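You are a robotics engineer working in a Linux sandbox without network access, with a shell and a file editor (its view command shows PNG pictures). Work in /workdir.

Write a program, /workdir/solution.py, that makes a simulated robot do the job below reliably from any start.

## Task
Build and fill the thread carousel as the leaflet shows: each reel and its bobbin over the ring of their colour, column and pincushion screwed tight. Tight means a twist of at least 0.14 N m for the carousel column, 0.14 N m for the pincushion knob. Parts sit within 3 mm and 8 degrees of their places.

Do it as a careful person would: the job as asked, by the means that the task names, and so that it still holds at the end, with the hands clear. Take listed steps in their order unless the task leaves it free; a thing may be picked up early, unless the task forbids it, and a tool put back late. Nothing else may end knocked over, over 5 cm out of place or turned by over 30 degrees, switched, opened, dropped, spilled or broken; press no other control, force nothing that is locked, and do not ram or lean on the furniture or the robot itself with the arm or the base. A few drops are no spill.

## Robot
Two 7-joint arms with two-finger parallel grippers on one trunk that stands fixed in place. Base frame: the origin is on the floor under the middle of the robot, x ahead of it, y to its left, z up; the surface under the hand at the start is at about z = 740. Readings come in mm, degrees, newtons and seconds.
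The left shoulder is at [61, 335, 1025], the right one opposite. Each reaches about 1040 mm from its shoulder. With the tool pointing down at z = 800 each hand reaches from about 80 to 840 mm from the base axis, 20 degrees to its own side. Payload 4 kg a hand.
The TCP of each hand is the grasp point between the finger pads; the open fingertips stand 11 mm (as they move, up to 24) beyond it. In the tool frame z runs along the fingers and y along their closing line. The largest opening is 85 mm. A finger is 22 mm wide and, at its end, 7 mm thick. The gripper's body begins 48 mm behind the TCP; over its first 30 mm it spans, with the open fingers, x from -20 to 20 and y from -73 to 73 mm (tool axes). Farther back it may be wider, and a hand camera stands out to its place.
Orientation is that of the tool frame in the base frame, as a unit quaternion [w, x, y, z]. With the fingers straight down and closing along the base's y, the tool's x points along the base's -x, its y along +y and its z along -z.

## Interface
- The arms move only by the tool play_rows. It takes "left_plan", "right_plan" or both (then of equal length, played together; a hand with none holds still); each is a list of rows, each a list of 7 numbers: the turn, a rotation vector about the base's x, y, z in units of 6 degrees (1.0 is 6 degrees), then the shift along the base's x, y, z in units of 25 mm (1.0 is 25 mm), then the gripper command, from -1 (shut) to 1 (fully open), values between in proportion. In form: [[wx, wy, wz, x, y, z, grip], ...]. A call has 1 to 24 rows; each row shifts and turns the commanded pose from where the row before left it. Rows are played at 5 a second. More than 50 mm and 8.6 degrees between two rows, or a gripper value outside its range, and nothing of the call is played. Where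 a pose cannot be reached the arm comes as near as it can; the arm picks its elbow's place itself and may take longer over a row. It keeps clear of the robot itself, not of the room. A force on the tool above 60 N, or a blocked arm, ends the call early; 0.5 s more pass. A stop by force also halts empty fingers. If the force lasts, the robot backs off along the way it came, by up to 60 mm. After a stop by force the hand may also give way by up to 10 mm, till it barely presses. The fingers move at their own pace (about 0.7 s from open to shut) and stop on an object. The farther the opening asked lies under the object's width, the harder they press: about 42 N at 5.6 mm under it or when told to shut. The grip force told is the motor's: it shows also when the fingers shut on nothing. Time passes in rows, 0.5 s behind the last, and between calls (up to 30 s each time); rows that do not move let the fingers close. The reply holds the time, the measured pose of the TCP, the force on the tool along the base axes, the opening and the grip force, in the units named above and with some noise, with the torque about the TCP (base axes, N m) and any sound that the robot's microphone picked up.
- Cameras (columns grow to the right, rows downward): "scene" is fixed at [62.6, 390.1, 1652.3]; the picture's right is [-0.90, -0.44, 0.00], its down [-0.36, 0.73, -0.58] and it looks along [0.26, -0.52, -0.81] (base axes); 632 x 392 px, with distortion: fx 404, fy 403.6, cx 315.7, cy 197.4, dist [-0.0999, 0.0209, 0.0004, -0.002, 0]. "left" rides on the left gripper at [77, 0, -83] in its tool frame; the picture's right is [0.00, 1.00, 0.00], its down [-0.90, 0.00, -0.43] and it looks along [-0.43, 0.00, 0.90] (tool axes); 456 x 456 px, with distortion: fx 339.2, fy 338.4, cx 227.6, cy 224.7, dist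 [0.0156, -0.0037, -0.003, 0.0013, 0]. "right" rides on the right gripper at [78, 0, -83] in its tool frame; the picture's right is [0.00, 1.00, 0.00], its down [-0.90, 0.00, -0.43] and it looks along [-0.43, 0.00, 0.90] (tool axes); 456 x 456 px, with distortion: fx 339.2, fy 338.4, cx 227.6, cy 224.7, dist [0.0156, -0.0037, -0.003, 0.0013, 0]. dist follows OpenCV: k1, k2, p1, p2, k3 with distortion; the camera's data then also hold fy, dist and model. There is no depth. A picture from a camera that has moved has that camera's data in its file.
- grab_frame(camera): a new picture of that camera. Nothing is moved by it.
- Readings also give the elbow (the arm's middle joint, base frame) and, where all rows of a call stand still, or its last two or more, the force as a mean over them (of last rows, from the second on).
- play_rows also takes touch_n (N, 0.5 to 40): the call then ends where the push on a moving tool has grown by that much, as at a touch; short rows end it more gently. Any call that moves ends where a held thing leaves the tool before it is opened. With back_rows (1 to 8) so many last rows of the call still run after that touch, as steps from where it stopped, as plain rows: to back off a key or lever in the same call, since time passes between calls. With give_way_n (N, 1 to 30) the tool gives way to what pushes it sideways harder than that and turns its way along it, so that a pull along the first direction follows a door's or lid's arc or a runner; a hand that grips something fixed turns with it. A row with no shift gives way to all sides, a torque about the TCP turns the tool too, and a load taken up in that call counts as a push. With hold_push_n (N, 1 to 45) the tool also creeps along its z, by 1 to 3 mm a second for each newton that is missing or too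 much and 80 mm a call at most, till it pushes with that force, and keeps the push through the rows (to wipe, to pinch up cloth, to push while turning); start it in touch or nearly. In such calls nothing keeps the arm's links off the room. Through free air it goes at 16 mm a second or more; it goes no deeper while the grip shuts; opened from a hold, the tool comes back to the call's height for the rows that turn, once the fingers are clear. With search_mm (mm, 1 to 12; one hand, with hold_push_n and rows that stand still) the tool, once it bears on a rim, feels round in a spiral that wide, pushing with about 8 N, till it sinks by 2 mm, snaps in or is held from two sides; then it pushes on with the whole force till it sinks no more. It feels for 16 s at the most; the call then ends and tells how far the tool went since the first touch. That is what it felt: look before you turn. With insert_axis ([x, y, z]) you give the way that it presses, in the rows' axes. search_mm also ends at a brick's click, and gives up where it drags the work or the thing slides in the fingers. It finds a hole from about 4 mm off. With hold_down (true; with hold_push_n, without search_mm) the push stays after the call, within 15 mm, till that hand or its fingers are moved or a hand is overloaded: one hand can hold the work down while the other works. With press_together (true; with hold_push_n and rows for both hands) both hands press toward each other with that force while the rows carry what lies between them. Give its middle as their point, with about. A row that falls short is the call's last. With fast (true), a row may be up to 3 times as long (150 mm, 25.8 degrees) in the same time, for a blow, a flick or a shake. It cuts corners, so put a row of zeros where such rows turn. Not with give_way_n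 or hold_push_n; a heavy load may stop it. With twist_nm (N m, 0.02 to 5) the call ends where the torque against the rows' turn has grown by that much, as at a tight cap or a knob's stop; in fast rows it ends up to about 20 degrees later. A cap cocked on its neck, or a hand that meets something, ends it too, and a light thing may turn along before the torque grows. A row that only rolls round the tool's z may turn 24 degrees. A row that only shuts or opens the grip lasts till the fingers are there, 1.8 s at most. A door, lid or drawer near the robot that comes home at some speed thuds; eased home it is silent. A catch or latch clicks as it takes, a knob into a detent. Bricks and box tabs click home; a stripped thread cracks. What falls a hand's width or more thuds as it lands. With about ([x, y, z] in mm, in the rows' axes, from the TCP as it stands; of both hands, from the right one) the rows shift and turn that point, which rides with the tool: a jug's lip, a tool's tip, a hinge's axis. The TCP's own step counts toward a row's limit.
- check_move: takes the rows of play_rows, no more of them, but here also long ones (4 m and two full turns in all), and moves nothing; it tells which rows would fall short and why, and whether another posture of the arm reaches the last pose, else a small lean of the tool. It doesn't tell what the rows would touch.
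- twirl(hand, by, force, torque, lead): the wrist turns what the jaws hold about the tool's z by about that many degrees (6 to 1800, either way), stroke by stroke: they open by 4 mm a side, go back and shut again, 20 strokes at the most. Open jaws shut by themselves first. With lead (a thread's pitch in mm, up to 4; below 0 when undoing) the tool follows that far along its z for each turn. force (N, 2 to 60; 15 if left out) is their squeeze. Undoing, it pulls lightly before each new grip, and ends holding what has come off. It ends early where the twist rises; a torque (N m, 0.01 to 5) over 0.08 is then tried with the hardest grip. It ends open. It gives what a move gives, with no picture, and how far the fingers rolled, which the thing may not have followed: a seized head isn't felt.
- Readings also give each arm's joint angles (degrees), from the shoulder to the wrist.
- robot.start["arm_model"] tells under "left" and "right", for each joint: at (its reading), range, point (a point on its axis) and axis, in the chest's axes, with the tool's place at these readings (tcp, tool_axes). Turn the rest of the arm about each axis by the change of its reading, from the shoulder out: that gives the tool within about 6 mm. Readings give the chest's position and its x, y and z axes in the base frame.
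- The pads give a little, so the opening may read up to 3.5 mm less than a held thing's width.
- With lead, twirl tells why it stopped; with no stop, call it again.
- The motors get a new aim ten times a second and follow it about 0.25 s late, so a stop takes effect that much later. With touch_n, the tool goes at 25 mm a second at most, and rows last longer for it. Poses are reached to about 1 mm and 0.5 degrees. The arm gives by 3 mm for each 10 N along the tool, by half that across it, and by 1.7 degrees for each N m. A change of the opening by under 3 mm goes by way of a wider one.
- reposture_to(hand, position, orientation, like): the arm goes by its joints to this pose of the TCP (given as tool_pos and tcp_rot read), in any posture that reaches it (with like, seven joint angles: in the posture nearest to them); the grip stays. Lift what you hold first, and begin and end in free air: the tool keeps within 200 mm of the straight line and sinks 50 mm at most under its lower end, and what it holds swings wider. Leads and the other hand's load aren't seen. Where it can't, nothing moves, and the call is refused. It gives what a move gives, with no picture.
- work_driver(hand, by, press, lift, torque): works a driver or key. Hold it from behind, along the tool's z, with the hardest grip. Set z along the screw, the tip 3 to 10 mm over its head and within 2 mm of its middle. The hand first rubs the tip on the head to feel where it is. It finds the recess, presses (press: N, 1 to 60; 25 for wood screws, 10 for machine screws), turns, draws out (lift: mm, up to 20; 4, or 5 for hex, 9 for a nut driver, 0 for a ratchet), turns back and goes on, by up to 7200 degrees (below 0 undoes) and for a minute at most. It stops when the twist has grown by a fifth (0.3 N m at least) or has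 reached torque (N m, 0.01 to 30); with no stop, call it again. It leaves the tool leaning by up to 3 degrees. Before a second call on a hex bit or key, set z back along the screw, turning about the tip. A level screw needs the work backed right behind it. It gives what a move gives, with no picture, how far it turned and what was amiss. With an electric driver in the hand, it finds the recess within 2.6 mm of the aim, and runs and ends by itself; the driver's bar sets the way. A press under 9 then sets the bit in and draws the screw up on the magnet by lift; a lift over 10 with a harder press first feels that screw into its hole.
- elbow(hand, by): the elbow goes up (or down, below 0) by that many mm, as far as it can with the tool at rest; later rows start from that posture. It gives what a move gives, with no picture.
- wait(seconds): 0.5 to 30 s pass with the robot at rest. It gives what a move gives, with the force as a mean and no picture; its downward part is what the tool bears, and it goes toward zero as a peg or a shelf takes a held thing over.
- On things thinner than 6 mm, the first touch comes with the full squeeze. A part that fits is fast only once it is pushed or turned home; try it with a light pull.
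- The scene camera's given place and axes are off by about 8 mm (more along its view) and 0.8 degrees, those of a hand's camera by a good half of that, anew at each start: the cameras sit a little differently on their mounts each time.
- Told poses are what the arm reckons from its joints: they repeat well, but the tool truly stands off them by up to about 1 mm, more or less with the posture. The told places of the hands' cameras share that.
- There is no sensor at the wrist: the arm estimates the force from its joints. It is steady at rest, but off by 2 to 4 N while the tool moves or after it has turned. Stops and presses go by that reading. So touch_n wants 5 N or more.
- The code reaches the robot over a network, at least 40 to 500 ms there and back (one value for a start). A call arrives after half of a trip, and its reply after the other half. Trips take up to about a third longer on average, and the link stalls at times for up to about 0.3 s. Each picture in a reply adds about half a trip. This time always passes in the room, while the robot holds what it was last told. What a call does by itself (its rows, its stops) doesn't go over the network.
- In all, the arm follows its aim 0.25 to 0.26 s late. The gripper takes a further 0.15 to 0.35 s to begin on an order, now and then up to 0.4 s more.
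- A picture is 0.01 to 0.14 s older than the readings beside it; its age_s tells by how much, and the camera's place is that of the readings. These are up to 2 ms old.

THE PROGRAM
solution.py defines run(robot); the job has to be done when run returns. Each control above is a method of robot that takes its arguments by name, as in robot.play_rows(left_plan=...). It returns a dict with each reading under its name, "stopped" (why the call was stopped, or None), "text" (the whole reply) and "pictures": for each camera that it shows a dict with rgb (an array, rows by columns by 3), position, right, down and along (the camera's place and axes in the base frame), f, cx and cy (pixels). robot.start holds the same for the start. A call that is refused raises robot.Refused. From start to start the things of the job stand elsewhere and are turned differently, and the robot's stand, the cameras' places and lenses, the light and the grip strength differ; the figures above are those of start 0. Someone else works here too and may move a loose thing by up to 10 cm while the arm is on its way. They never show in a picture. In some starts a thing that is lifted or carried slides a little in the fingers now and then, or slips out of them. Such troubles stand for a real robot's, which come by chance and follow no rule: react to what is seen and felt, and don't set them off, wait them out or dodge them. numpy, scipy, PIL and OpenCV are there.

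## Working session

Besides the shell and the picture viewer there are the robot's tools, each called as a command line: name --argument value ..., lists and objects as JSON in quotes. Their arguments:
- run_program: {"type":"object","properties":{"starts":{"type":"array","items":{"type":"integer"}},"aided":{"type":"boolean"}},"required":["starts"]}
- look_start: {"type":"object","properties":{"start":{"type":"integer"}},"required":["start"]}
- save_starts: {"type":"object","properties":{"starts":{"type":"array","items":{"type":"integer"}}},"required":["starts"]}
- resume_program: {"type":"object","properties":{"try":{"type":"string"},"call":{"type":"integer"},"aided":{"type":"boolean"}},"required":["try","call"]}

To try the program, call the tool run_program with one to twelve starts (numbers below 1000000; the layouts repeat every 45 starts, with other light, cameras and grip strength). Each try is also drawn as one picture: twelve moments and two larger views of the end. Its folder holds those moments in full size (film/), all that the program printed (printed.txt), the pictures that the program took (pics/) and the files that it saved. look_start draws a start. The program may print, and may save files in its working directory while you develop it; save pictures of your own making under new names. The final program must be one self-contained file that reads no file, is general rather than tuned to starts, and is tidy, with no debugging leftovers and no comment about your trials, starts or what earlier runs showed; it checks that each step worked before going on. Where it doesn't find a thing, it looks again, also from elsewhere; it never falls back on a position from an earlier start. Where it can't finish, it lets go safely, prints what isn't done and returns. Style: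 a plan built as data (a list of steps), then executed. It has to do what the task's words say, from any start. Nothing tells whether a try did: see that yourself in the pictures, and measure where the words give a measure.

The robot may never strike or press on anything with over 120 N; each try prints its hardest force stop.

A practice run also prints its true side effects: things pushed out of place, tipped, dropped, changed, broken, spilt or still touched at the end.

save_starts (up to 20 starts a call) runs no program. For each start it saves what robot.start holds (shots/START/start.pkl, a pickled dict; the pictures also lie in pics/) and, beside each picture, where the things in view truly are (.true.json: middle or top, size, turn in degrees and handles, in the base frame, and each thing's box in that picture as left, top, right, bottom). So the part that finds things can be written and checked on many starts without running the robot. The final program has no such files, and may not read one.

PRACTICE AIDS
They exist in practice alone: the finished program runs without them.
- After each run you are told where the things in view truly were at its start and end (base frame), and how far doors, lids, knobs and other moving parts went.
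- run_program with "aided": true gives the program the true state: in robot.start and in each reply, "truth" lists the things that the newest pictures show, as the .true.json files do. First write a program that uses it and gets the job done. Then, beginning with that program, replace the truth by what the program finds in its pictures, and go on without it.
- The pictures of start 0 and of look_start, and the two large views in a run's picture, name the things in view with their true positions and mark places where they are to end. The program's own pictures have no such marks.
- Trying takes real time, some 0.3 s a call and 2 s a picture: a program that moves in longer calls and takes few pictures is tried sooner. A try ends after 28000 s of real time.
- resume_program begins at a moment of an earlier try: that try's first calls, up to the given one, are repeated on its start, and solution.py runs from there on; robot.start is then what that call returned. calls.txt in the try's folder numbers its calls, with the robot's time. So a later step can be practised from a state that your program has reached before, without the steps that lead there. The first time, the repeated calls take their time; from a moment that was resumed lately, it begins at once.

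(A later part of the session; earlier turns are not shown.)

run_program --starts '[271,274,277,280,284,288,291,296,300,304,308,313]' --aided true

```text
start 271: the program ran to its end; ended at 1899 s after 761 calls; force stops 0; side effects: none; picture: runs/026_start271/film.png
truly, at the start (base frame, mm): carousel foot middle [633.0, 108.0, 774.0], turned -10.0 degrees; nylon bearing washer middle [732.0, -272.0, 742.0], turned 159.0 degrees; large carousel tier middle [447.0, 422.0, 764.0], turned -8.0 degrees; small carousel tier middle [681.0, 492.0, 765.0], turned -95.0 degrees; wooden reel peg middle [659.0, -33.0, 791.0], turned -90.0 degrees; cotton reel middle [431.0, 167.0, 767.0], turned -154.0 degrees; steel bobbin middle [391.0, -154.0, 751.0], turned -66.0 degrees; wooden reel peg middle [659.0, -93.0, 791.0], turned -90.0 degrees; cotton reel middle [760.0, 117.0, 767.0], turned -108.0 degrees; steel bobbin middle [749.0, -67.0, 746.0], turned 47.0 degrees; wooden reel peg middle [659.0, -153.0, 791.0], turned -90.0 degrees; cotton reel middle [440.0, -34.0, 776.0], turned 12.0 degrees; steel bobbin middle [604.0, -272.0, 746.0], turned -104.0 degrees; wooden reel peg middle [659.0, -213.0, 791.0], turned -90.0 degrees; cotton reel middle [479.0, -276.0, 767.0], turned -142.0 degrees; steel bobbin middle [364.0, -207.0, 746.0], turned 166.0 degrees
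truly, at the end (base frame, mm): carousel foot middle [633.0, 107.0, 774.0], turned -11.0 degrees; large carousel tier middle [634.0, 108.0, 780.0], turned 9.0 degrees; small carousel tier middle [633.0, 107.0, 886.0], turned -117.0 degrees; wooden reel peg middle [695.0, 117.0, 810.0], turned -64.0 degrees; cotton reel middle [573.0, 98.0, 806.0], turned -139.0 degrees; steel bobbin middle [573.0, 98.0, 839.0], turned -161.0 degrees; wooden reel peg middle [625.0, 169.0, 810.0], turned -103.0 degrees; cotton reel middle [642.0, 47.0, 806.0], turned -48.0 degrees; steel bobbin middle [642.0, 46.0, 839.0], turned 50.0 degrees; wooden reel peg middle [573.0, 98.0, 810.0], turned 141.0 degrees; cotton reel middle [695.0, 117.0, 806.0], turned 43.0 degrees; steel bobbin middle [695.0, 116.0, 839.0], turned -119.0 degrees; cotton reel middle [625.0, 170.0, 806.0], turned -132.0 degrees; steel bobbin middle [626.0, 168.0, 839.0], turned 169.0 degrees; china thimble middle [660.0, 126.0, 891.0], turned -66.0 degrees; china thimble middle [635.0, 75.0, 891.0], turned 75.0 degrees
The carousel is built and filled.

start 274: the program ran to its end; ended at 1674 s after 613 calls; force stops 0; side effects: none; picture: runs/026_start274/film.png
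truly, at the start (base frame, mm): carousel foot middle [493.0, 21.0, 774.0], turned 64.0 degrees; nylon bearing washer middle [706.0, -171.0, 742.0], turned -29.0 degrees; large carousel tier middle [421.0, 326.0, 764.0], turned 90.0 degrees; small carousel tier middle [642.0, 365.0, 764.0], turned -100.0 degrees; wooden reel peg middle [609.0, -133.0, 791.0], turned -90.0 degrees; cotton reel middle [569.0, -127.0, 776.0], turned -83.0 degrees; steel bobbin middle [636.0, 57.0, 746.0], turned 24.0 degrees; wooden reel peg middle [609.0, -193.0, 791.0], turned -90.0 degrees; cotton reel middle [675.0, 201.0, 755.0], turned -86.0 degrees; steel bobbin middle [377.0, -165.0, 755.0], turned -133.0 degrees; wooden reel peg middle [609.0, -253.0, 791.0], turned -90.0 degrees; cotton reel middle [463.0, -176.0, 776.0], turned 62.0 degrees; steel bobbin middle [317.0, -148.0, 746.0], turned 9.0 degrees; wooden reel peg middle [609.0, -313.0, 791.0], turned -90.0 degrees; cotton reel middle [634.0, 107.0, 767.0], turned 35.0 degrees; steel bobbin middle [568.0, -183.0, 755.0], turned 132.0 degrees
truly, at the end (base frame, mm): carousel foot middle [493.0, 19.0, 774.0], turned 64.0 degrees; large carousel tier middle [493.0, 19.0, 780.0], turned 93.0 degrees; small carousel tier middle [494.0, 19.0, 886.0], turned -146.0 degrees; wooden reel peg middle [489.0, 81.0, 810.0], turned -73.0 degrees; cotton reel middle [496.0, -44.0, 806.0], turned -82.0 degrees; steel bobbin middle [496.0, -44.0, 839.0], turned 25.0 degrees; wooden reel peg middle [431.0, 16.0, 810.0], turned -86.0 degrees; cotton reel middle [555.0, 23.0, 806.0], turned -169.0 degrees; steel bobbin middle [555.0, 23.0, 839.0], turned -148.0 degrees; cotton reel middle [489.0, 81.0, 806.0], turned 63.0 degrees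; steel bobbin middle [489.0, 80.0, 839.0], turned 9.0 degrees; wooden reel peg middle [555.0, 22.0, 810.0], turned -95.0 degrees; cotton reel middle [431.0, 15.0, 806.0], turned 67.0 degrees; steel bobbin middle [431.0, 16.0, 839.0], turned 133.0 degrees; china thimble middle [476.0, 45.0, 891.0], turned 7.0 degrees; china thimble middle [479.0, -10.0, 891.0], turned 4.0 degrees
second thimble: the fingers missed the thimble
second thimble: the thimble is not where it was
The carousel is built and filled.

start 277: the program ran to its end; ended at 1561 s after 614 calls; force stops 0; side effects: none; picture: runs/026_start277/film.png
truly, at the start (base frame, mm): carousel foot middle [478.0, 25.0, 774.0], turned -88.0 degrees; nylon bearing washer middle [641.0, -228.0, 742.0], turned -21.0 degrees; large carousel tier middle [362.0, 320.0, 764.0], turned 68.0 degrees; small carousel tier middle [539.0, 395.0, 765.0], turned -20.0 degrees; wooden reel peg middle [559.0, -133.0, 791.0], turned -90.0 degrees; cotton reel middle [407.0, -235.0, 776.0], turned -177.0 degrees; steel bobbin middle [521.0, -138.0, 755.0], turned -24.0 degrees; wooden reel peg middle [559.0, -193.0, 791.0], turned -90.0 degrees; cotton reel middle [627.0, 36.0, 767.0], turned -121.0 degrees; steel bobbin middle [363.0, -82.0, 750.0], turned 177.0 degrees; wooden reel peg middle [559.0, -253.0, 791.0], turned -90.0 degrees; cotton reel middle [355.0, -40.0, 767.0], turned 50.0 degrees; steel bobbin middle [366.0, -317.0, 755.0], turned -138.0 degrees; wooden reel peg middle [559.0, -313.0, 791.0], turned -90.0 degrees; cotton reel middle [337.0, -394.0, 767.0], turned -6.0 degrees; steel bobbin middle [275.0, -158.0, 746.0], turned -68.0 degrees
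truly, at the end (base frame, mm): large carousel tier middle [479.0, 25.0, 780.0], turned 69.0 degrees; small carousel tier middle [479.0, 25.0, 886.0], turned -51.0 degrees; wooden reel peg middle [501.0, 83.0, 810.0], turned -88.0 degrees; wooden reel peg middle [421.0, 47.0, 810.0], turned -89.0 degrees; cotton reel middle [537.0, 3.0, 806.0], turned -91.0 degrees; steel bobbin middle [537.0, 3.0, 839.0], turned -154.0 degrees; cotton reel middle [501.0, 84.0, 806.0], turned 50.0 degrees; steel bobbin middle [501.0, 84.0, 839.0], turned -136.0 degrees; wooden reel peg middle [537.0, 3.0, 810.0], turned -92.0 degrees; cotton reel middle [421.0, 48.0, 806.0], turned 40.0 degrees; steel bobbin middle [422.0, 47.0, 839.0], turned -66.0 degrees; china thimble middle [474.0, 57.0, 891.0], turned -14.0 degrees; china thimble middle [510.0, 14.0, 891.0], turned -140.0 degrees; pincushion knob middle [479.0, 25.0, 919.0], turned 155.0 degrees; black bobbin basket middle [472.0, -656.0, 747.0], turned -90.0 degrees; tier board middle [447.0, 267.0, 744.0], turned -90.0 degrees
blue reel: the blue reel is not where it was
The carousel is built and filled.

start 280: the program did not end by itself; ended at 54 s after 36 calls; force stops 0; side effects: none; picture: runs/026_start280/film.png
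truly, at the start (base frame, mm): carousel foot middle [381.0, -23.0, 774.0], turned -100.0 degrees; nylon bearing washer middle [280.0, -444.0, 742.0], turned -16.0 degrees; large carousel tier middle [308.0, 232.0, 764.0], turned -45.0 degrees; small carousel tier middle [503.0, 375.0, 761.0], turned 168.0 degrees; wooden reel peg middle [509.0, -183.0, 791.0], turned -90.0 degrees; cotton reel middle [607.0, -267.0, 767.0], turned -146.0 degrees; steel bobbin middle [586.0, -377.0, 746.0], turned 33.0 degrees; wooden reel peg middle [509.0, -243.0, 791.0], turned -90.0 degrees; cotton reel middle [503.0, 7.0, 767.0], turned 104.0 degrees; steel bobbin middle [234.0, -289.0, 746.0], turned -178.0 degrees; wooden reel peg middle [509.0, -303.0, 791.0], turned -90.0 degrees; cotton reel middle [274.0, -168.0, 776.0], turned 82.0 degrees; steel bobbin middle [503.0, -85.0, 746.0], turned 17.0 degrees; wooden reel peg middle [509.0, -363.0, 791.0], turned -90.0 degrees; cotton reel middle [617.0, -112.0, 755.0], turned -7.0 degrees; steel bobbin middle [277.0, -220.0, 755.0], turned 125.0 degrees
truly, at the end (base frame, mm): carousel foot middle [381.0, -23.0, 774.0], turned -100.0 degrees; nylon bearing washer middle [280.0, -444.0, 742.0], turned -16.0 degrees; large carousel tier middle [308.0, 232.0, 764.0], turned -45.0 degrees; small carousel tier middle [503.0, 375.0, 761.0], turned 168.0 degrees; wooden reel peg middle [509.0, -183.0, 791.0], turned -90.0 degrees; cotton reel middle [607.0, -267.0, 767.0], turned -146.0 degrees; steel bobbin middle [586.0, -377.0, 746.0], turned 33.0 degrees; wooden reel peg middle [509.0, -243.0, 791.0], turned -90.0 degrees; cotton reel middle [503.0, 7.0, 767.0], turned 104.0 degrees; steel bobbin middle [234.0, -289.0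, 746.0], turned -178.0 degrees; wooden reel peg middle [509.0, -303.0, 791.0], turned -90.0 degrees; cotton reel middle [274.0, -168.0, 776.0], turned 82.0 degrees; steel bobbin middle [503.0, -85.0, 746.0], turned 17.0 degrees; wooden reel peg middle [509.0, -363.0, 791.0], turned -90.0 degrees; cotton reel middle [617.0, -112.0, 755.0], turned -7.0 degrees; steel bobbin middle [277.0, -220.0, 755.0], turned 125.0 degrees

start 284: the program ran to its end; ended at 1684 s after 651 calls; force stops 0; side effects: tc bobbin red on the floor; picture: runs/026_start284/film.png
truly, at the start (base frame, mm): carousel foot middle [499.0, 35.0, 774.0], turned -90.0 degrees; nylon bearing washer middle [487.0, -385.0, 742.0], turned 175.0 degrees; large carousel tier middle [372.0, 304.0, 764.0], turned 159.0 degrees; small carousel tier middle [588.0, 358.0, 765.0], turned 142.0 degrees; wooden reel peg middle [559.0, -133.0, 791.0], turned -90.0 degrees; cotton reel middle [313.0, -308.0, 776.0], turned -12.0 degrees; steel bobbin middle [295.0, -83.0, 750.0], turned -165.0 degrees; wooden reel peg middle [559.0, -193.0, 791.0], turned -90.0 degrees; cotton reel middle [292.0, 25.0, 767.0], turned -177.0 degrees; steel bobbin middle [578.0, -400.0, 746.0], turned -74.0 degrees; wooden reel peg middle [559.0, -253.0, 791.0], turned -90.0 degrees; cotton reel middle [398.0, -48.0, 755.0], turned -1.0 degrees; steel bobbin middle [299.0, 152.0, 755.0], turned -54.0 degrees; wooden reel peg middle [559.0, -313.0, 791.0], turned -90.0 degrees; cotton reel middle [273.0, -221.0, 767.0], turned 103.0 degrees; steel bobbin middle [366.0, 102.0, 746.0], turned 131.0 degrees
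truly, at the end (base frame, mm): carousel foot middle [499.0, 34.0, 774.0], turned -89.0 degrees; large carousel tier middle [499.0, 34.0, 780.0], turned 165.0 degrees; small carousel tier middle [588.0, 358.0, 765.0], turned 142.0 degrees; wooden reel peg middle [439.0, 51.0, 810.0], turned -123.0 degrees; cotton reel middle [558.0, 17.0, 806.0], turned -32.0 degrees; cotton reel middle [517.0, 93.0, 806.0], turned -176.0 degrees; steel bobbin middle [578.0, -400.0, 746.0], turned -74.0 degrees; wooden reel peg middle [559.0, 18.0, 810.0], turned -90.0 degrees; cotton reel middle [439.0, 51.0, 806.0], turned 12.0 degrees; steel bobbin middle [439.0, 52.0, 839.0], turned -52.0 degrees; wooden reel peg middle [516.0, 94.0, 810.0], turned -88.0 degrees; cotton reel middle [482.0, -25.0, 806.0], turned 89.0 degrees; steel bobbin middle [481.0, -24.0, 839.0], turned 131.0 degrees; china thimble middle [509.0, -84.0, 749.0], turned 168.0 degrees; china thimble middle [367.0, -388.0, 752.0], turned 4.0 degrees; china thimble middle [667.0, -353.0, 752.0], turned 6.0 degrees
red bobbin: the fingers missed the red bobbin
red bobbin: the red bobbin is not where it was
red bobbin: the fingers missed the red bobbin
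red bobbin: the fingers missed the red bobbin
red bobbin: the fingers missed the red bobbin
red bobbin: the fingers missed the red bobbin
red bobbin: the fingers missed the red bobbin
red bobbin: the fingers missed the red bobbin
red bobbin: the fingers missed the red bobbin
red bobbin: the fingers missed the red bobbin
red bobbin: the fingers missed the red bobbin
red bobbin: the fingers missed the red bobbin
red bobbin: the fingers missed the red bobbin
red bobbin: the fingers missed the red bobbin
Stopped: the red bobbin could not be fitted.
Not done: red bobbin, yellow bobbin, small tier, knob, first thimble, second thimble, third thimble

start 288: the program ran to its end; ended at 1524 s after 606 calls; force stops 0; side effects: none; picture: runs/026_start288/film.png
truly, at the start (base frame, mm): carousel foot middle [548.0, 162.0, 774.0], turned 79.0 degrees; nylon bearing washer middle [395.0, 153.0, 742.0], turned 45.0 degrees; large carousel tier middle [425.0, 397.0, 764.0], turned 69.0 degrees; small carousel tier middle [672.0, 524.0, 762.0], turned 137.0 degrees; wooden reel peg middle [609.0, 17.0, 791.0], turned -90.0 degrees; cotton reel middle [356.0, 86.0, 767.0], turned -55.0 degrees; steel bobbin middle [596.0, -290.0, 746.0], turned 54.0 degrees; wooden reel peg middle [609.0, -43.0, 791.0], turned -90.0 degrees; cotton reel middle [422.0, -186.0, 776.0], turned 16.0 degrees; steel bobbin middle [525.0, -174.0, 755.0], turned 13.0 degrees; wooden reel peg middle [609.0, -103.0, 791.0], turned -90.0 degrees; cotton reel middle [318.0, -143.0, 767.0], turned 19.0 degrees; steel bobbin middle [568.0, -179.0, 755.0], turned -157.0 degrees; wooden reel peg middle [609.0, -163.0, 791.0], turned -90.0 degrees; cotton reel middle [317.0,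 -80.0, 767.0], turned -136.0 degrees; steel bobbin middle [338.0, -26.0, 750.0], turned 31.0 degrees
truly, at the end (base frame, mm): carousel foot middle [549.0, 162.0, 774.0], turned 77.0 degrees; large carousel tier middle [548.0, 162.0, 780.0], turned 73.0 degrees; small carousel tier middle [549.0, 162.0, 886.0], turned 72.0 degrees; wooden reel peg middle [567.0, 222.0, 810.0], turned -68.0 degrees; cotton reel middle [529.0, 104.0, 806.0], turned -83.0 degrees; steel bobbin middle [528.0, 104.0, 839.0], turned 54.0 degrees; wooden reel peg middle [489.0, 181.0, 810.0], turned -90.0 degrees; cotton reel middle [608.0, 144.0, 806.0], turned 32.0 degrees; steel bobbin middle [609.0, 143.0, 839.0], turned 27.0 degrees; cotton reel middle [567.0, 222.0, 806.0], turned 65.0 degrees; steel bobbin middle [566.0, 222.0, 839.0], turned -170.0 degrees; wooden reel peg middle [608.0, 144.0, 810.0], turned -73.0 degrees; cotton reel middle [490.0, 181.0, 806.0], turned -165.0 degrees; steel bobbin middle [490.0, 181.0, 839.0], turned 12.0 degrees; china thimble middle [579.0, 152.0, 891.0], turned 61.0 degrees; china thimble middle [542.0, 194.0, 891.0], turned -4.0 degrees
The carousel is built and filled.

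start 291: the program ran to its end; ended at 1255 s after 576 calls; force stops 0; side effects: none; picture: runs/026_start291/film.png
truly, at the start (base frame, mm): carousel foot middle [517.0, -32.0, 774.0], turned -66.0 degrees; nylon bearing washer middle [486.0, -200.0, 751.0], turned 24.0 degrees; large carousel tier middle [340.0, 217.0, 764.0], turned -106.0 degrees; small carousel tier middle [547.0, 420.0, 756.0], turned -7.0 degrees; wooden reel peg middle [559.0, -183.0, 791.0], turned -90.0 degrees; cotton reel middle [589.0, -425.0, 767.0], turned -147.0 degrees; steel bobbin middle [508.0, -253.0, 755.0], turned -3.0 degrees; wooden reel peg middle [559.0, -243.0, 791.0], turned -90.0 degrees; cotton reel middle [319.0, -446.0, 767.0], turned -164.0 degrees; steel bobbin middle [452.0, -483.0, 746.0], turned 44.0 degrees; wooden reel peg middle [559.0, -303.0, 791.0], turned -90.0 degrees; cotton reel middle [446.0, -379.0, 776.0], turned -173.0 degrees; steel bobbin middle [286.0, -110.0, 746.0], turned 31.0 degrees; wooden reel peg middle [559.0, -363.0, 791.0], turned -90.0 degrees; cotton reel middle [375.0, -58.0, 767.0], turned -37.0 degrees; steel bobbin middle [316.0, -36.0, 746.0], turned -15.0 degrees
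truly, at the end (base frame, mm): large carousel tier middle [517.0, -33.0, 780.0], turned -108.0 degrees; small carousel tier middle [517.0, -32.0, 886.0], turned 15.0 degrees; wooden reel peg middle [499.0, -92.0, 810.0], turned -93.0 degrees; cotton reel middle [536.0, 25.0, 806.0], turned 179.0 degrees; steel bobbin middle [537.0, 25.0, 839.0], turned 67.0 degrees; wooden reel peg middle [576.0, -51.0, 810.0], turned -93.0 degrees; cotton reel middle [459.0, -14.0, 806.0], turned -153.0 degrees; steel bobbin middle [460.0, -15.0, 839.0], turned 40.0 degrees; wooden reel peg middle [537.0, 26.0, 810.0], turned -92.0 degrees; cotton reel middle [499.0, -91.0, 806.0], turned -87.0 degrees; steel bobbin middle [499.0, -92.0, 839.0], turned 25.0 degrees; cotton reel middle [576.0, -51.0, 806.0], turned -100.0 degrees; steel bobbin middle [576.0, -52.0, 839.0], turned -68.0 degrees; china thimble middle [539.0, -10.0, 891.0], turned -62.0 degrees; china thimble middle [486.0, -24.0, 891.0], turned -167.0 degrees; china thimble middle [525.0, -64.0, 891.0], turned 69.0 degrees
The carousel is built and filled.

start 296: the program ran to its end; ended at 1697 s after 600 calls; force stops 0; side effects: none; picture: runs/026_start296/film.png
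truly, at the start (base frame, mm): carousel foot middle [551.0, 169.0, 774.0], turned -94.0 degrees; nylon bearing washer middle [564.0, -13.0, 751.0], turned 169.0 degrees; large carousel tier middle [413.0, 427.0, 764.0], turned -8.0 degrees; small carousel tier middle [604.0, 523.0, 765.0], turned -19.0 degrees; wooden reel peg middle [609.0, 17.0, 791.0], turned -90.0 degrees; cotton reel middle [644.0, -174.0, 776.0], turned -155.0 degrees; steel bobbin middle [708.0, 152.0, 746.0], turned -38.0 degrees; wooden reel peg middle [609.0, -43.0, 791.0], turned -90.0 degrees; cotton reel middle [422.0, 169.0, 767.0], turned -164.0 degrees; steel bobbin middle [469.0, 59.0, 751.0], turned -128.0 degrees; wooden reel peg middle [609.0, -103.0, 791.0], turned -90.0 degrees; cotton reel middle [367.0, -249.0, 767.0], turned -19.0 degrees; steel bobbin middle [458.0, -303.0, 746.0], turned -70.0 degrees; wooden reel peg middle [609.0, -163.0, 791.0], turned -90.0 degrees; cotton reel middle [526.0, -282.0, 767.0], turned 4.0 degrees; steel bobbin middle [428.0, 100.0, 746.0], turned -3.0 degrees
truly, at the end (base frame, mm): large carousel tier middle [551.0, 169.0, 780.0], turned -9.0 degrees; small carousel tier middle [550.0, 169.0, 886.0], turned -10.0 degrees; wooden reel peg middle [612.0, 159.0, 810.0], turned -91.0 degrees; cotton reel middle [491.0, 180.0, 806.0], turned 175.0 degrees; steel bobbin middle [491.0, 180.0, 839.0], turned 110.0 degrees; wooden reel peg middle [561.0, 230.0, 810.0], turned -60.0 degrees; cotton reel middle [541.0, 109.0, 806.0], turned -169.0 degrees; steel bobbin middle [541.0, 110.0, 839.0], turned -110.0 degrees; wooden reel peg middle [490.0, 180.0, 810.0], turned -115.0 degrees; cotton reel middle [612.0, 160.0, 806.0], turned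 130.0 degrees; steel bobbin middle [611.0, 159.0, 839.0], turned -25.0 degrees; cotton reel middle [561.0, 231.0, 806.0], turned 4.0 degrees; steel bobbin middle [562.0, 230.0, 839.0], turned -4.0 degrees; china thimble middle [544.0, 138.0, 891.0], turned 115.0 degrees; china thimble middle [526.0, 190.0, 891.0], turned -92.0 degrees; china thimble middle [580.0, 179.0, 891.0], turned -174.0 degrees
red bobbin: there is no way to take the red bobbin
The carousel is built and filled.

start 300: the program ran to its end; ended at 1383 s after 613 calls; force stops 0; side effects: none; picture: runs/026_start300/film.png
truly, at the start (base frame, mm): carousel foot middle [391.0, 91.0, 774.0], turned -10.0 degrees; nylon bearing washer middle [576.0, -21.0, 742.0], turned 23.0 degrees; large carousel tier middle [420.0, 383.0, 764.0], turned 67.0 degrees; small carousel tier middle [703.0, 495.0, 756.0], turned -54.0 degrees; wooden reel peg middle [609.0, -83.0, 791.0], turned -90.0 degrees; cotton reel middle [365.0, -21.0, 755.0], turned 0.0 degrees; steel bobbin middle [543.0, -163.0, 755.0], turned -116.0 degrees; wooden reel peg middle [609.0, -143.0, 791.0], turned -90.0 degrees; cotton reel middle [467.0, -222.0, 776.0], turned 162.0 degrees; steel bobbin middle [441.0, -69.0, 755.0], turned 48.0 degrees; wooden reel peg middle [609.0, -203.0, 791.0], turned -90.0 degrees; cotton reel middle [600.0, 121.0, 767.0], turned -119.0 degrees; steel bobbin middle [521.0, 27.0, 746.0], turned -55.0 degrees; wooden reel peg middle [609.0, -263.0, 791.0], turned -90.0 degrees; cotton reel middle [496.0, -337.0, 767.0], turned 126.0 degrees; steel bobbin middle [687.0, -154.0, 746.0], turned -7.0 degrees
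truly, at the end (base frame, mm): carousel foot middle [389.0, 91.0, 774.0], turned -10.0 degrees; large carousel tier middle [389.0, 91.0, 780.0], turned 69.0 degrees; small carousel tier middle [390.0, 91.0, 886.0], turned -51.0 degrees; wooden reel peg middle [410.0, 149.0, 810.0], turned -89.0 degrees; cotton reel middle [368.0, 34.0, 806.0], turned -152.0 degrees; wooden reel peg middle [331.0, 113.0, 810.0], turned -93.0 degrees; cotton reel middle [446.0, 69.0, 806.0], turned 162.0 degrees; steel bobbin middle [448.0, 69.0, 839.0], turned 2.0 degrees; cotton reel middle [410.0, 148.0, 806.0], turned -174.0 degrees; steel bobbin middle [410.0, 148.0, 839.0], turned -54.0 degrees; wooden reel peg middle [447.0, 69.0, 810.0], turned -88.0 degrees; cotton reel middle [331.0, 114.0, 806.0], turned -164.0 degrees; steel bobbin middle [331.0, 113.0, 839.0], turned -47.0 degrees; china thimble middle [365.0, 70.0, 891.0], turned -146.0 degrees; china thimble middle [385.0, 122.0, 891.0], turned -94.0 degrees; china thimble middle [419.0, 80.0, 891.0], turned 164.0 degrees
The carousel is built and filled.

start 304: the program ran to its end; ended at 1708 s after 683 calls; force stops 0; side effects: none; picture: runs/026_start304/film.png
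truly, at the start (base frame, mm): carousel foot middle [510.0, -11.0, 774.0], turned 5.0 degrees; nylon bearing washer middle [652.0, -302.0, 742.0], turned 48.0 degrees; large carousel tier middle [338.0, 256.0, 764.0], turned -45.0 degrees; small carousel tier middle [544.0, 360.0, 763.0], turned -160.0 degrees; wooden reel peg middle [559.0, -183.0, 791.0], turned -90.0 degrees; cotton reel middle [274.0, -324.0, 767.0], turned -85.0 degrees; steel bobbin middle [668.0, -167.0, 746.0], turned 96.0 degrees; wooden reel peg middle [559.0, -243.0, 791.0], turned -90.0 degrees; cotton reel middle [523.0, -261.0, 776.0], turned -25.0 degrees; steel bobbin middle [381.0, -436.0, 746.0], turned -176.0 degrees; wooden reel peg middle [559.0, -303.0, 791.0], turned -90.0 degrees; cotton reel middle [613.0, -416.0, 767.0], turned -130.0 degrees; steel bobbin middle [518.0, -351.0, 755.0], turned -166.0 degrees; wooden reel peg middle [559.0, -363.0, 791.0], turned -90.0 degrees; cotton reel middle [453.0, -123.0, 767.0], turned 16.0 degrees; steel bobbin middle [506.0, -141.0, 751.0], turned -162.0 degrees
truly, at the end (base frame, mm): large carousel tier middle [509.0, -9.0, 780.0], turned -40.0 degrees; small carousel tier middle [509.0, -9.0, 886.0], turned -161.0 degrees; wooden reel peg middle [557.0, -49.0, 810.0], turned -55.0 degrees; cotton reel middle [463.0, 31.0, 806.0], turned -50.0 degrees; steel bobbin middle [464.0, 30.0, 839.0], turned 96.0 degrees; wooden reel peg middle [549.0, 38.0, 810.0], turned -88.0 degrees; cotton reel middle [470.0, -56.0, 806.0], turned -4.0 degrees; steel bobbin middle [470.0, -55.0, 839.0], turned -176.0 degrees; wooden reel peg middle [463.0, 31.0, 810.0], turned -83.0 degrees; cotton reel middle [557.0, -48.0, 806.0], turned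 -81.0 degrees; steel bobbin middle [556.0, -48.0, 839.0], turned -161.0 degrees; wooden reel peg middle [469.0, -56.0, 810.0], turned -87.0 degrees; cotton reel middle [549.0, 38.0, 806.0], turned -8.0 degrees; steel bobbin middle [550.0, 38.0, 839.0], turned -69.0 degrees; china thimble middle [489.0, -34.0, 891.0], turned 30.0 degrees; pincushion knob middle [509.0, -10.0, 919.0], turned -179.0 degrees
The carousel is built and filled.

start 308: the program ran to its end; ended at 1801 s after 870 calls; force stops 0; side effects: none; picture: runs/026_start308/film.png
truly, at the start (base frame, mm): carousel foot middle [482.0, -78.0, 774.0], turned -90.0 degrees; nylon bearing washer middle [300.0, -497.0, 742.0], turned 103.0 degrees; large carousel tier middle [344.0, 166.0, 764.0], turned -92.0 degrees; small carousel tier middle [632.0, 351.0, 756.0], turned 96.0 degrees; wooden reel peg middle [559.0, -233.0, 791.0], turned -90.0 degrees; cotton reel middle [595.0, -410.0, 776.0], turned 106.0 degrees; steel bobbin middle [477.0, 58.0, 755.0], turned 53.0 degrees; wooden reel peg middle [559.0, -293.0, 791.0], turned -90.0 degrees; cotton reel middle [504.0, -482.0, 767.0], turned 124.0 degrees; steel bobbin middle [625.0, -142.0, 746.0], turned -113.0 degrees; wooden reel peg middle [559.0, -353.0, 791.0], turned -90.0 degrees; cotton reel middle [371.0, -473.0, 767.0], turned 117.0 degrees; steel bobbin middle [650.0, -416.0, 746.0], turned -108.0 degrees; wooden reel peg middle [559.0, -413.0, 791.0], turned -90.0 degrees; cotton reel middle [630.0, -74.0, 767.0], turned 56.0 degrees; steel bobbin middle [314.0, -249.0, 755.0], turned -176.0 degrees
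truly, at the end (base frame, mm): carousel foot middle [482.0, -78.0, 774.0], turned -90.0 degrees; large carousel tier middle [483.0, -78.0, 780.0], turned -99.0 degrees; small carousel tier middle [483.0, -78.0, 886.0], turned 20.0 degrees; wooden reel peg middle [474.0, -138.0, 810.0], turned -92.0 degrees; cotton reel middle [493.0, -16.0, 806.0], turned 105.0 degrees; wooden reel peg middle [545.0, -87.0, 810.0], turned -95.0 degrees; cotton reel middle [423.0, -69.0, 806.0], turned 109.0 degrees; steel bobbin middle [423.0, -68.0, 839.0], turned -144.0 degrees; cotton reel middle [474.0, -138.0, 806.0], turned 132.0 degrees; steel bobbin middle [475.0, -138.0, 839.0], turned -92.0 degrees; wooden reel peg middle [422.0, -68.0, 810.0], turned -160.0 degrees; cotton reel middle [545.0, -87.0, 806.0], turned 56.0 degrees; steel bobbin middle [545.0, -88.0, 839.0], turned -100.0 degrees; china thimble middle [452.0, -71.0, 891.0], turned -11.0 degrees; china thimble middle [494.0, -108.0, 891.0], turned 95.0 degrees; carousel column middle [482.0, -78.0, 855.0], turned -94.0 degrees
yellow peg: the yellow peg does not go on
yellow peg: the peg is not where it was
second thimble: the thimble is not where it was
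The carousel is built and filled.

start 313: the program ran to its end; ended at 1514 s after 621 calls; force stops 0; side effects: none; picture: runs/026_start313/film.png
truly, at the start (base frame, mm): carousel foot middle [526.0, 82.0, 774.0], turned 173.0 degrees; nylon bearing washer middle [707.0, -199.0, 742.0], turned 161.0 degrees; large carousel tier middle [411.0, 310.0, 764.0], turned -162.0 degrees; small carousel tier middle [673.0, 426.0, 762.0], turned -98.0 degrees; wooden reel peg middle [608.0, -88.0, 791.0], turned -90.0 degrees; cotton reel middle [452.0, -101.0, 776.0], turned 108.0 degrees; steel bobbin middle [449.0, -405.0, 746.0], turned -37.0 degrees; wooden reel peg middle [609.0, -148.0, 791.0], turned -90.0 degrees; cotton reel middle [380.0, -18.0, 767.0], turned -78.0 degrees; steel bobbin middle [639.0, -184.0, 755.0], turned -54.0 degrees; wooden reel peg middle [609.0, -208.0, 791.0], turned -90.0 degrees; cotton reel middle [399.0, -134.0, 776.0], turned -130.0 degrees; steel bobbin middle [400.0, 168.0, 746.0], turned -98.0 degrees; wooden reel peg middle [609.0, -268.0, 791.0], turned -90.0 degrees; cotton reel middle [639.0, -9.0, 755.0], turned 179.0 degrees; steel bobbin middle [381.0, 119.0, 746.0], turned 109.0 degrees
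truly, at the end (base frame, mm): carousel foot middle [528.0, 83.0, 774.0], turned 172.0 degrees; large carousel tier middle [528.0, 82.0, 780.0], turned -163.0 degrees; small carousel tier middle [528.0, 83.0, 886.0], turned -163.0 degrees; wooden reel peg middle [469.0, 65.0, 810.0], turned -90.0 degrees; cotton reel middle [588.0, 100.0, 806.0], turned 107.0 degrees; steel bobbin middle [588.0, 99.0, 839.0], turned -8.0 degrees; wooden reel peg middle [546.0, 23.0, 810.0], turned -121.0 degrees; cotton reel middle [511.0, 142.0, 806.0], turned -35.0 degrees; steel bobbin middle [511.0, 142.0, 839.0], turned 3.0 degrees; wooden reel peg middle [588.0, 100.0, 810.0], turned -90.0 degrees; cotton reel middle [469.0, 65.0, 806.0], turned -133.0 degrees; steel bobbin middle [469.0, 65.0, 839.0], turned -101.0 degrees; wooden reel peg middle [511.0, 142.0, 810.0], turned -90.0 degrees; cotton reel middle [546.0, 23.0, 806.0], turned 138.0 degrees; steel bobbin middle [546.0, 24.0, 839.0], turned 108.0 degrees; china thimble middle [506.0, 60.0, 891.0], turned -84.0 degrees
small tier: the small tier is not where it was
The carousel is built and filled.
```

```bash
cd /workdir; ls -la runs/026_start280 | head -40; cat runs/026_start280/printed.txt; tail -5 runs/026_start280/log.txt; tail -5 runs/026_start280/calls.txt; free -m; dmesg 2>/dev/null | tail
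```

```text
total 11536
drwxr-xr-x  4 agent agent    4096 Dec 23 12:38 .
drwxr-xr-x 87 agent agent    4096 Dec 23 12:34 ..
-rw-r--r--  1 agent agent  626750 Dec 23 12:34 10.pkl
-rw-r--r--  1 agent agent  626750 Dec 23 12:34 12.pkl
-rw-r--r--  1 agent agent  626750 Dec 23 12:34 14.pkl
-rw-r--r--  1 agent agent  626905 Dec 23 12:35 16.pkl
-rw-r--r--  1 agent agent  626905 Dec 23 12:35 18.pkl
-rw-r--r--  1 agent agent  626902 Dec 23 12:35 21.pkl
-rw-r--r--  1 agent agent  626902 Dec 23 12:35 23.pkl
-rw-r--r--  1 agent agent  626902 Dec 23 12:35 25.pkl
-rw-r--r--  1 agent agent  626902 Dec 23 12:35 27.pkl
-rw-r--r--  1 agent agent  626902 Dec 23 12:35 29.pkl
-rw-r--r--  1 agent agent  626902 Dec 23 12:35 31.pkl
-rw-r--r--  1 agent agent  627023 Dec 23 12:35 33.pkl
-rw-r--r--  1 agent agent  627023 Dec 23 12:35 35.pkl
-rw-r--r--  1 agent agent  626750 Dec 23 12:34 4.pkl
-rw-r--r--  1 agent agent  626750 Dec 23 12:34 6.pkl
-rw-r--r--  1 agent agent  626750 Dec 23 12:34 8.pkl
-rw-r--r--  1 agent agent     732 Jan  1  1970 calls.txt
drwxr-xr-x  2 agent agent    4096 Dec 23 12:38 film
-rw-r--r--  1 agent agent 1588767 Jan  1  1970 film.png
-rw-r--r--  1 agent agent    1751 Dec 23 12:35 log.txt
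drwxr-xr-x  2 agent agent    4096 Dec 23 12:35 pics
-rw-r--r--  1 agent agent       0 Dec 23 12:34 printed.txt
-rw-r--r--  1 agent agent  103518 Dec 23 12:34 solution.py
    #28 43s play_ l  n4 [525.4, 390.1, 976.7] F [-1.4, -3.8, 2.9] Tz -0.1 g 85.0 0.0  
    #30 45s play_ l  n7 [524.6, 128.8, 976.8] F [-2.2, -2.7, 1.4] Tz -0.07 g 85.0 0.0  
    #32 49s play_ l  n7 [554.3, 390.8, 977.5] F [-2.9, -3.6, 1.4] Tz 0.07 g 85.0 0.2  
    #34 51s play_ l  n7 [555.3, 129.3, 976.3] F [-0.9, -3.9, 2.5] Tz 0.0 g 85.0 0.1  
    #36 54s play_ l  n11 [329.6, 503.1, 1039.9] F [-1.8, -3.8, -0.2] Tz -0.25 g 85.0 0.0  
32 48.6 s play_rows
33 48.6 s grab_frame
34 50.7 s play_rows
35 50.8 s grab_frame
36 53.6 s play_rows
               total        used        free      shared  buff/cache   available
Mem:            3984         368        3114          13         745        3616
Swap:              0           0           0
```

```bash
cd /workdir && grep -n "== red bobbin" runs/026_start284/log.txt; awk '/== red bobbin/{f=1} f' runs/026_start284/log.txt | grep -v "^    #.* play_ . n" | cut -c1-220 | head -70
```

```text
426:== red bobbin after call 384 at 975s
== red bobbin after call 384 at 975s
  choose (<red bobbin [295.2 -87.5 748.9] tilt 80.0 s 0.84>, red bobbin) -> ([right cost 8.3 pick [292.6 -66.5 767.1 -49.6  -6.2  97.1] 3.2 place [556.6   3.4 856.9  29.   -7.8  75. ] 1.1], True)  cpu 0.2
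    #386 982s play_ r  n7 [566.0, 11.2, 913.6] F [1.2, 0.0, 1.3] Tz -0.24 g 28.0 0.1  
    #387 984s play_ r  n1 [565.6, 11.5, 913.7] F [1.5, 0.1, 1.4] Tz -0.2 g 85.2 0.0  
    #390 988s play_ r  n9 [562.1, 23.4, 945.2] F [-0.6, 0.0, -0.4] Tz -0.11 g 85.2 0.1  
  follow_carousel ((v388, v391), red bobbin) -> True <peg [559.2  15.9 768.4] tilt 0.5 s 0.75>[0.2 0.4] spin 163.4 cpu 3.7
    #393 1004s play_ r  n10 [288.4, -85.2, 813.0] F [-1.9, -0.5, -1.2] Tz -0.06 g 85.2 0.0  
  update (<red bobbin [298.1 -90.2 750.1] tilt 90.0 s 0.70>, red bobbin, (v394), 18) -> None  ERR [ 0.3 -2.2  0.1] tilt 90/90 cpu 0.5
  choose (<red bobbin [298.1 -90.2 750.1] tilt 90.0 s 0.70>, red bobbin, right) -> ([right cost 14.2 pick [ 304.5 -102.1  766.9   35.1   19.1  -61.4] 1.6 place [424.1 313.  773.4  43.3  25.  120. ] 2.5], False)  cpu 2.2
    #396 1013s play_ r  n18 [304.9, -101.8, 800.4] F [-0.3, -0.2, -2.0] Tz -0.25 g 85.2 0.0  
  update (<red bobbin [297.  -90.9 750.1] tilt 90.0 s 0.79>, red bobbin, (v394, v397), 5) -> None  ERR [-0.6 -2.7  0.1] tilt 90/90 cpu 1.0
  choose (<red bobbin [297.  -90.9 750.1] tilt 90.0 s 0.79>, red bobbin, right) -> ([right cost 13.8 pick [ 302.9 -103.   766.9   35.9   17.7  -63.7] 1.2 place [424.1 313.  773.4  43.3  25.  120. ] 2.5], False)  cpu 2.1
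    #398 1020s play_ r  n1 [304.3, -101.7, 799.4] F [0.4, 0.4, -2.7] Tz -0.08 g 28.0 0.1  
    #399 1022s play_ r  n2 [302.9, -103.1, 787.4] F [-0.5, 0.3, -1.9] Tz -0.1 g 28.0 0.1  
    #400 1024s play_ r {'touch_n': 7} n5 [303.0, -102.6, 766.2] F [2.2, -2.3, 0.2] Tz 0.21 g 28.0 0.1  
    #401 1026s play_ r  n1 [302.0, -102.5, 767.7] F [-0.7, 0.1, 3.1] Tz 0.05 g 6.4 0.7  
  ! grip (<red bobbin [297.  -90.9 750.1] tilt 90.0 s 0.79>, [right cost 13.8 pick [ 302.9 -103.   766.9   35.9   17.7  -63.7] 1.2 place [424.1 313.  773.4  43.3  25.  120. ] 2.5]) Mishap('the fingers missed the red bobb
    #402 1027s play_ r  n1 [301.9, -102.5, 767.6] F [-1.0, -0.2, 3.5] Tz 0.06 g 6.4 0.7  ['heard: thud']
    #403 1029s play_ r  n1 [302.7, -102.8, 766.4] F [-0.2, -0.4, -0.5] Tz 0.01 g 28.0 0.0  
    #404 1031s play_ r  n5 [302.4, -102.9, 806.4] F [-0.1, -1.3, -0.6] Tz -0.09 g 28.4 0.0  
    #405 1035s play_ r  n14 [330.8, -502.5, 1040.9] F [-2.5, -3.0, 1.3] Tz 0.13 g 28.4 0.0  
    #406 1038s repos r  n0 [330.4, -502.6, 1040.6] F [-1.7, -2.6, 1.3] Tz 0.13 g 28.4 0.0  
  recover (<red bobbin [297.  -90.9 750.1] tilt 90.0 s 0.79>) -> None  cpu 0.0
  choose (<red bobbin [297.  -90.9 750.1] tilt 90.0 s 0.79>, red bobbin) -> ([right cost 14.2 pick [ 302.9 -103.   766.9   35.9   17.7  -63.7] 1.6 place [424.1 313.  773.4  43.3  25.  120. ] 2.5], False)  cpu 2.7
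    #408 1047s play_ r  n12 [285.7, -85.9, 811.6] F [-1.1, -2.0, 0.0] Tz 0.0 g 28.0 0.0  
    #409 1049s play_ r  n1 [286.4, -85.9, 811.5] F [-1.0, -1.8, 1.1] Tz -0.05 g 85.2 0.0  
  ! update (<red bobbin [297.  -90.9 750.1] tilt 90.0 s 0.79>, red bobbin, (v410), 18) Mishap('the red bobbin is not where it was')
    #411 1055s play_ r  n12 [329.1, -503.0, 1039.8] F [-0.9, -0.7, 0.5] Tz 0.24 g 85.2 0.0  
    #412 1056s repos r  n0 [329.3, -502.5, 1039.7] F [-1.2, -0.8, 0.9] Tz 0.26 g 85.2 0.0  
  recover (<red bobbin [297.  -90.9 750.1] tilt 90.0 s 0.79>) -> None  cpu 0.0
    #414 1061s play_ r  n11 [331.0, -97.1, 915.6] F [-2.2, -2.4, 1.4] Tz 0.06 g 85.2 0.1  
    #417 1067s play_ r  n19 [276.0, -48.1, 915.6] F [1.3, -0.1, 2.2] Tz 0.28 g 85.2 0.0  
  best_match (<red bobbin [297.  -90.9 750.1] tilt 90.0 s 0.79>, red bobbin, (v415, v418)) -> (0.3201745932435676, <red bobbin [416.   15.1 788.2] tilt 83.9 s 0.52>)  cpu 8.3
    #419 1086s play_ r  n16 [330.5, -501.7, 1041.0] F [-0.9, -1.1, 2.3] Tz 0.03 g 85.2 0.1  
    #420 1091s repos r  n0 [330.3, -502.3, 1039.8] F [-0.9, -1.1, 1.6] Tz -0.04 g 85.2 0.1  
    #421 1093s play_ r  n4 [234.5, -389.7, 977.1] F [-1.2, -1.3, 2.6] Tz 0.11 g 85.2 0.1  
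    #423 1097s play_ r  n7 [235.6, -130.1, 977.6] F [-0.7, -1.2, 1.5] Tz -0.03 g 85.2 0.0  
    #425 1100s play_ r  n4 [383.7, -130.3, 976.9] F [-0.7, -2.8, 2.1] Tz 0.03 g 85.2 0.0  
    #427 1104s play_ r  n7 [386.7, -389.6, 976.9] F [-0.6, -2.4, 1.1] Tz 0.09 g 85.2 0.0  
    #429 1108s play_ r  n4 [523.9, -390.6, 977.2] F [-1.1, -0.8, 1.6] Tz 0.2 g 85.2 0.0  
    #431 1112s play_ r  n7 [525.6, -130.0, 977.5] F [-2.0, -1.6, 1.5] Tz 0.23 g 85.2 0.0  
    #433 1115s play_ r  n3 [573.9, -129.5, 975.6] F [-1.0, -1.9, 3.1] Tz 0.18 g 85.2 0.0  
    #435 1118s play_ r  n7 [574.7, -390.3, 977.1] F [-1.2, -0.6, 2.6] Tz 0.03 g 85.2 0.0  
    #437 1122s play_ r  n7 [328.8, -502.2, 1040.5] F [-1.3, -1.5, 0.7] Tz 0.09 g 85.2 0.1  
    #438 1124s play_ l  n1 [330.0, 502.8, 1040.3] F [-1.2, 0.7, 1.0] Tz 0.04 g 85.2 0.0  
    #439 1126s play_ l  n4 [234.3, 389.2, 976.9] F [-0.2, 0.6, 0.0] Tz 0.01 g 85.2 0.1  
    #441 1129s play_ l  n7 [234.8, 130.9, 976.9] F [-0.2, 1.2, 1.2] Tz -0.03 g 85.2 0.1  
    #443 1132s play_ l  n4 [386.2, 130.1, 976.4] F [-1.2, -1.0, 0.2] Tz 0.23 g 85.2 0.1  
    #445 1136s play_ l  n7 [384.4, 389.1, 977.7] F [-1.1, 1.0, 0.9] Tz 0.07 g 85.2 0.0  
    #447 1139s play_ l  n4 [526.2, 390.0, 976.3] F [-2.8, -1.6, -0.2] Tz 0.05 g 85.2 0.1  
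    #449 1143s play_ l  n7 [523.3, 131.0, 977.0] F [-1.7, 0.8, 0.0] Tz -0.03 g 85.2 0.1  
    #451 1146s play_ l  n3 [574.2, 129.5, 976.9] F [-1.8, 0.0, -0.4] Tz -0.06 g 85.2 0.0  
    #453 1150s play_ l  n7 [574.6, 389.4, 978.1] F [-0.1, -0.2, -0.8] Tz -0.12 g 85.2 0.1  
    #455 1153s play_ l  n7 [330.5, 503.8, 1039.6] F [-0.4, -1.2, -1.2] Tz -0.05 g 85.2 0.1  
  best_match (<red bobbin [297.  -90.9 750.1] tilt 90.0 s 0.79>, red bobbin, (v415, v418, v422, v424, v426, v428, v430, v432, v434, v436, v440, v442, v444, v446, v448, v450, v452, v454)) -> (0.6028725516011694, <red bobb
  search (<red bobbin [561.8  15.6 832.7] tilt 0.7 s 0.60>, red bobbin) -> None  cpu 32.9
  choose (<red bobbin [561.8  15.6 832.7] tilt 0.7 s 0.60>, red bobbin) -> ([left cost 0.2 pick [561.5  15.8 858.   -0.5  -0.6   0. ] 0.0 place [559.4  16.4 858.3   0.   -0.   -0. ] 0.0], True)  cpu 0.0
    #457 1186s play_ l  n15 [569.1, 14.7, 900.3] F [-1.7, -1.4, 0.8] Tz 0.04 g 85.2 0.0  
  update (<red bobbin [561.5  15.4 833. ] tilt 0.3 s 0.61>, red bobbin, (v458), 18) -> None  cpu 0.4
  choose (<red bobbin [561.5  15.4 833. ] tilt 0.3 s 0.61>, red bobbin, left) -> ([left cost 0.4 pick [561.3  15.4 858.3  -0.1  -0.3 -60. ] 0.1 place [559.4  16.4 858.3   0.   -0.  -60. ] 0.1], True)  cpu 0.0
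    #460 1190s play_ l  n4 [561.9, 15.9, 890.3] F [0.5, -0.7, 0.4] Tz 0.03 g 85.2 0.0  
  update (<red bobbin [561.9  15.6 832.9] tilt 0.8 s 0.66>, red bobbin, (v458, v461), 5) -> None  cpu 5.9
  choose (<red bobbin [561.9  15.6 832.9] tilt 0.8 s 0.66>, red bobbin, left) -> ([left cost 0.2 pick [561.6  15.7 858.2  -0.3  -0.7 -60. ] 0.0 place [559.4  16.4 858.3   0.   -0.  -60. ] 0.0], True)  cpu 0.0
    #462 1198s play_ l  n1 [561.9, 15.7, 890.2] F [0.2, -0.9, 0.7] Tz 0.08 g 27.6 0.0  
    #463 1200s play_ l  n2 [561.0, 15.9, 876.3] F [0.0, -0.5, 1.5] Tz 0.07 g 27.6 0.1  
    #464 1202s play_ l {'touch_n': 7} n4 [561.6, 15.8, 858.3] F [-0.8, -0.4, 0.8] Tz 0.01 g 27.6 0.1  
    #465 1204s play_ l  n1 [561.6, 15.8, 858.2] F [-1.3, -0.5, -0.1] Tz -0.06 g 5.6 1.2  
  ! grip (<red bobbin [561.9  15.6 832.9] tilt 0.8 s 0.66>, [left cost 0.2 pick [561.6  15.7 858.2  -0.3  -0.7 -60. ] 0.0 place [559.4  16.4 858.3   0.   -0.  -60. ] 0.0]) Mishap('the fingers missed the red bobbin')
    #466 1205s play_ l  n1 [561.6, 15.8, 858.3] F [-1.4, -0.4, -0.3] Tz -0.05 g 5.6 1.0  
    #467 1207s play_ l  n1 [561.6, 15.8, 858.3] F [-1.1, -0.8, -0.3] Tz -0.04 g 28.0 0.0  
```

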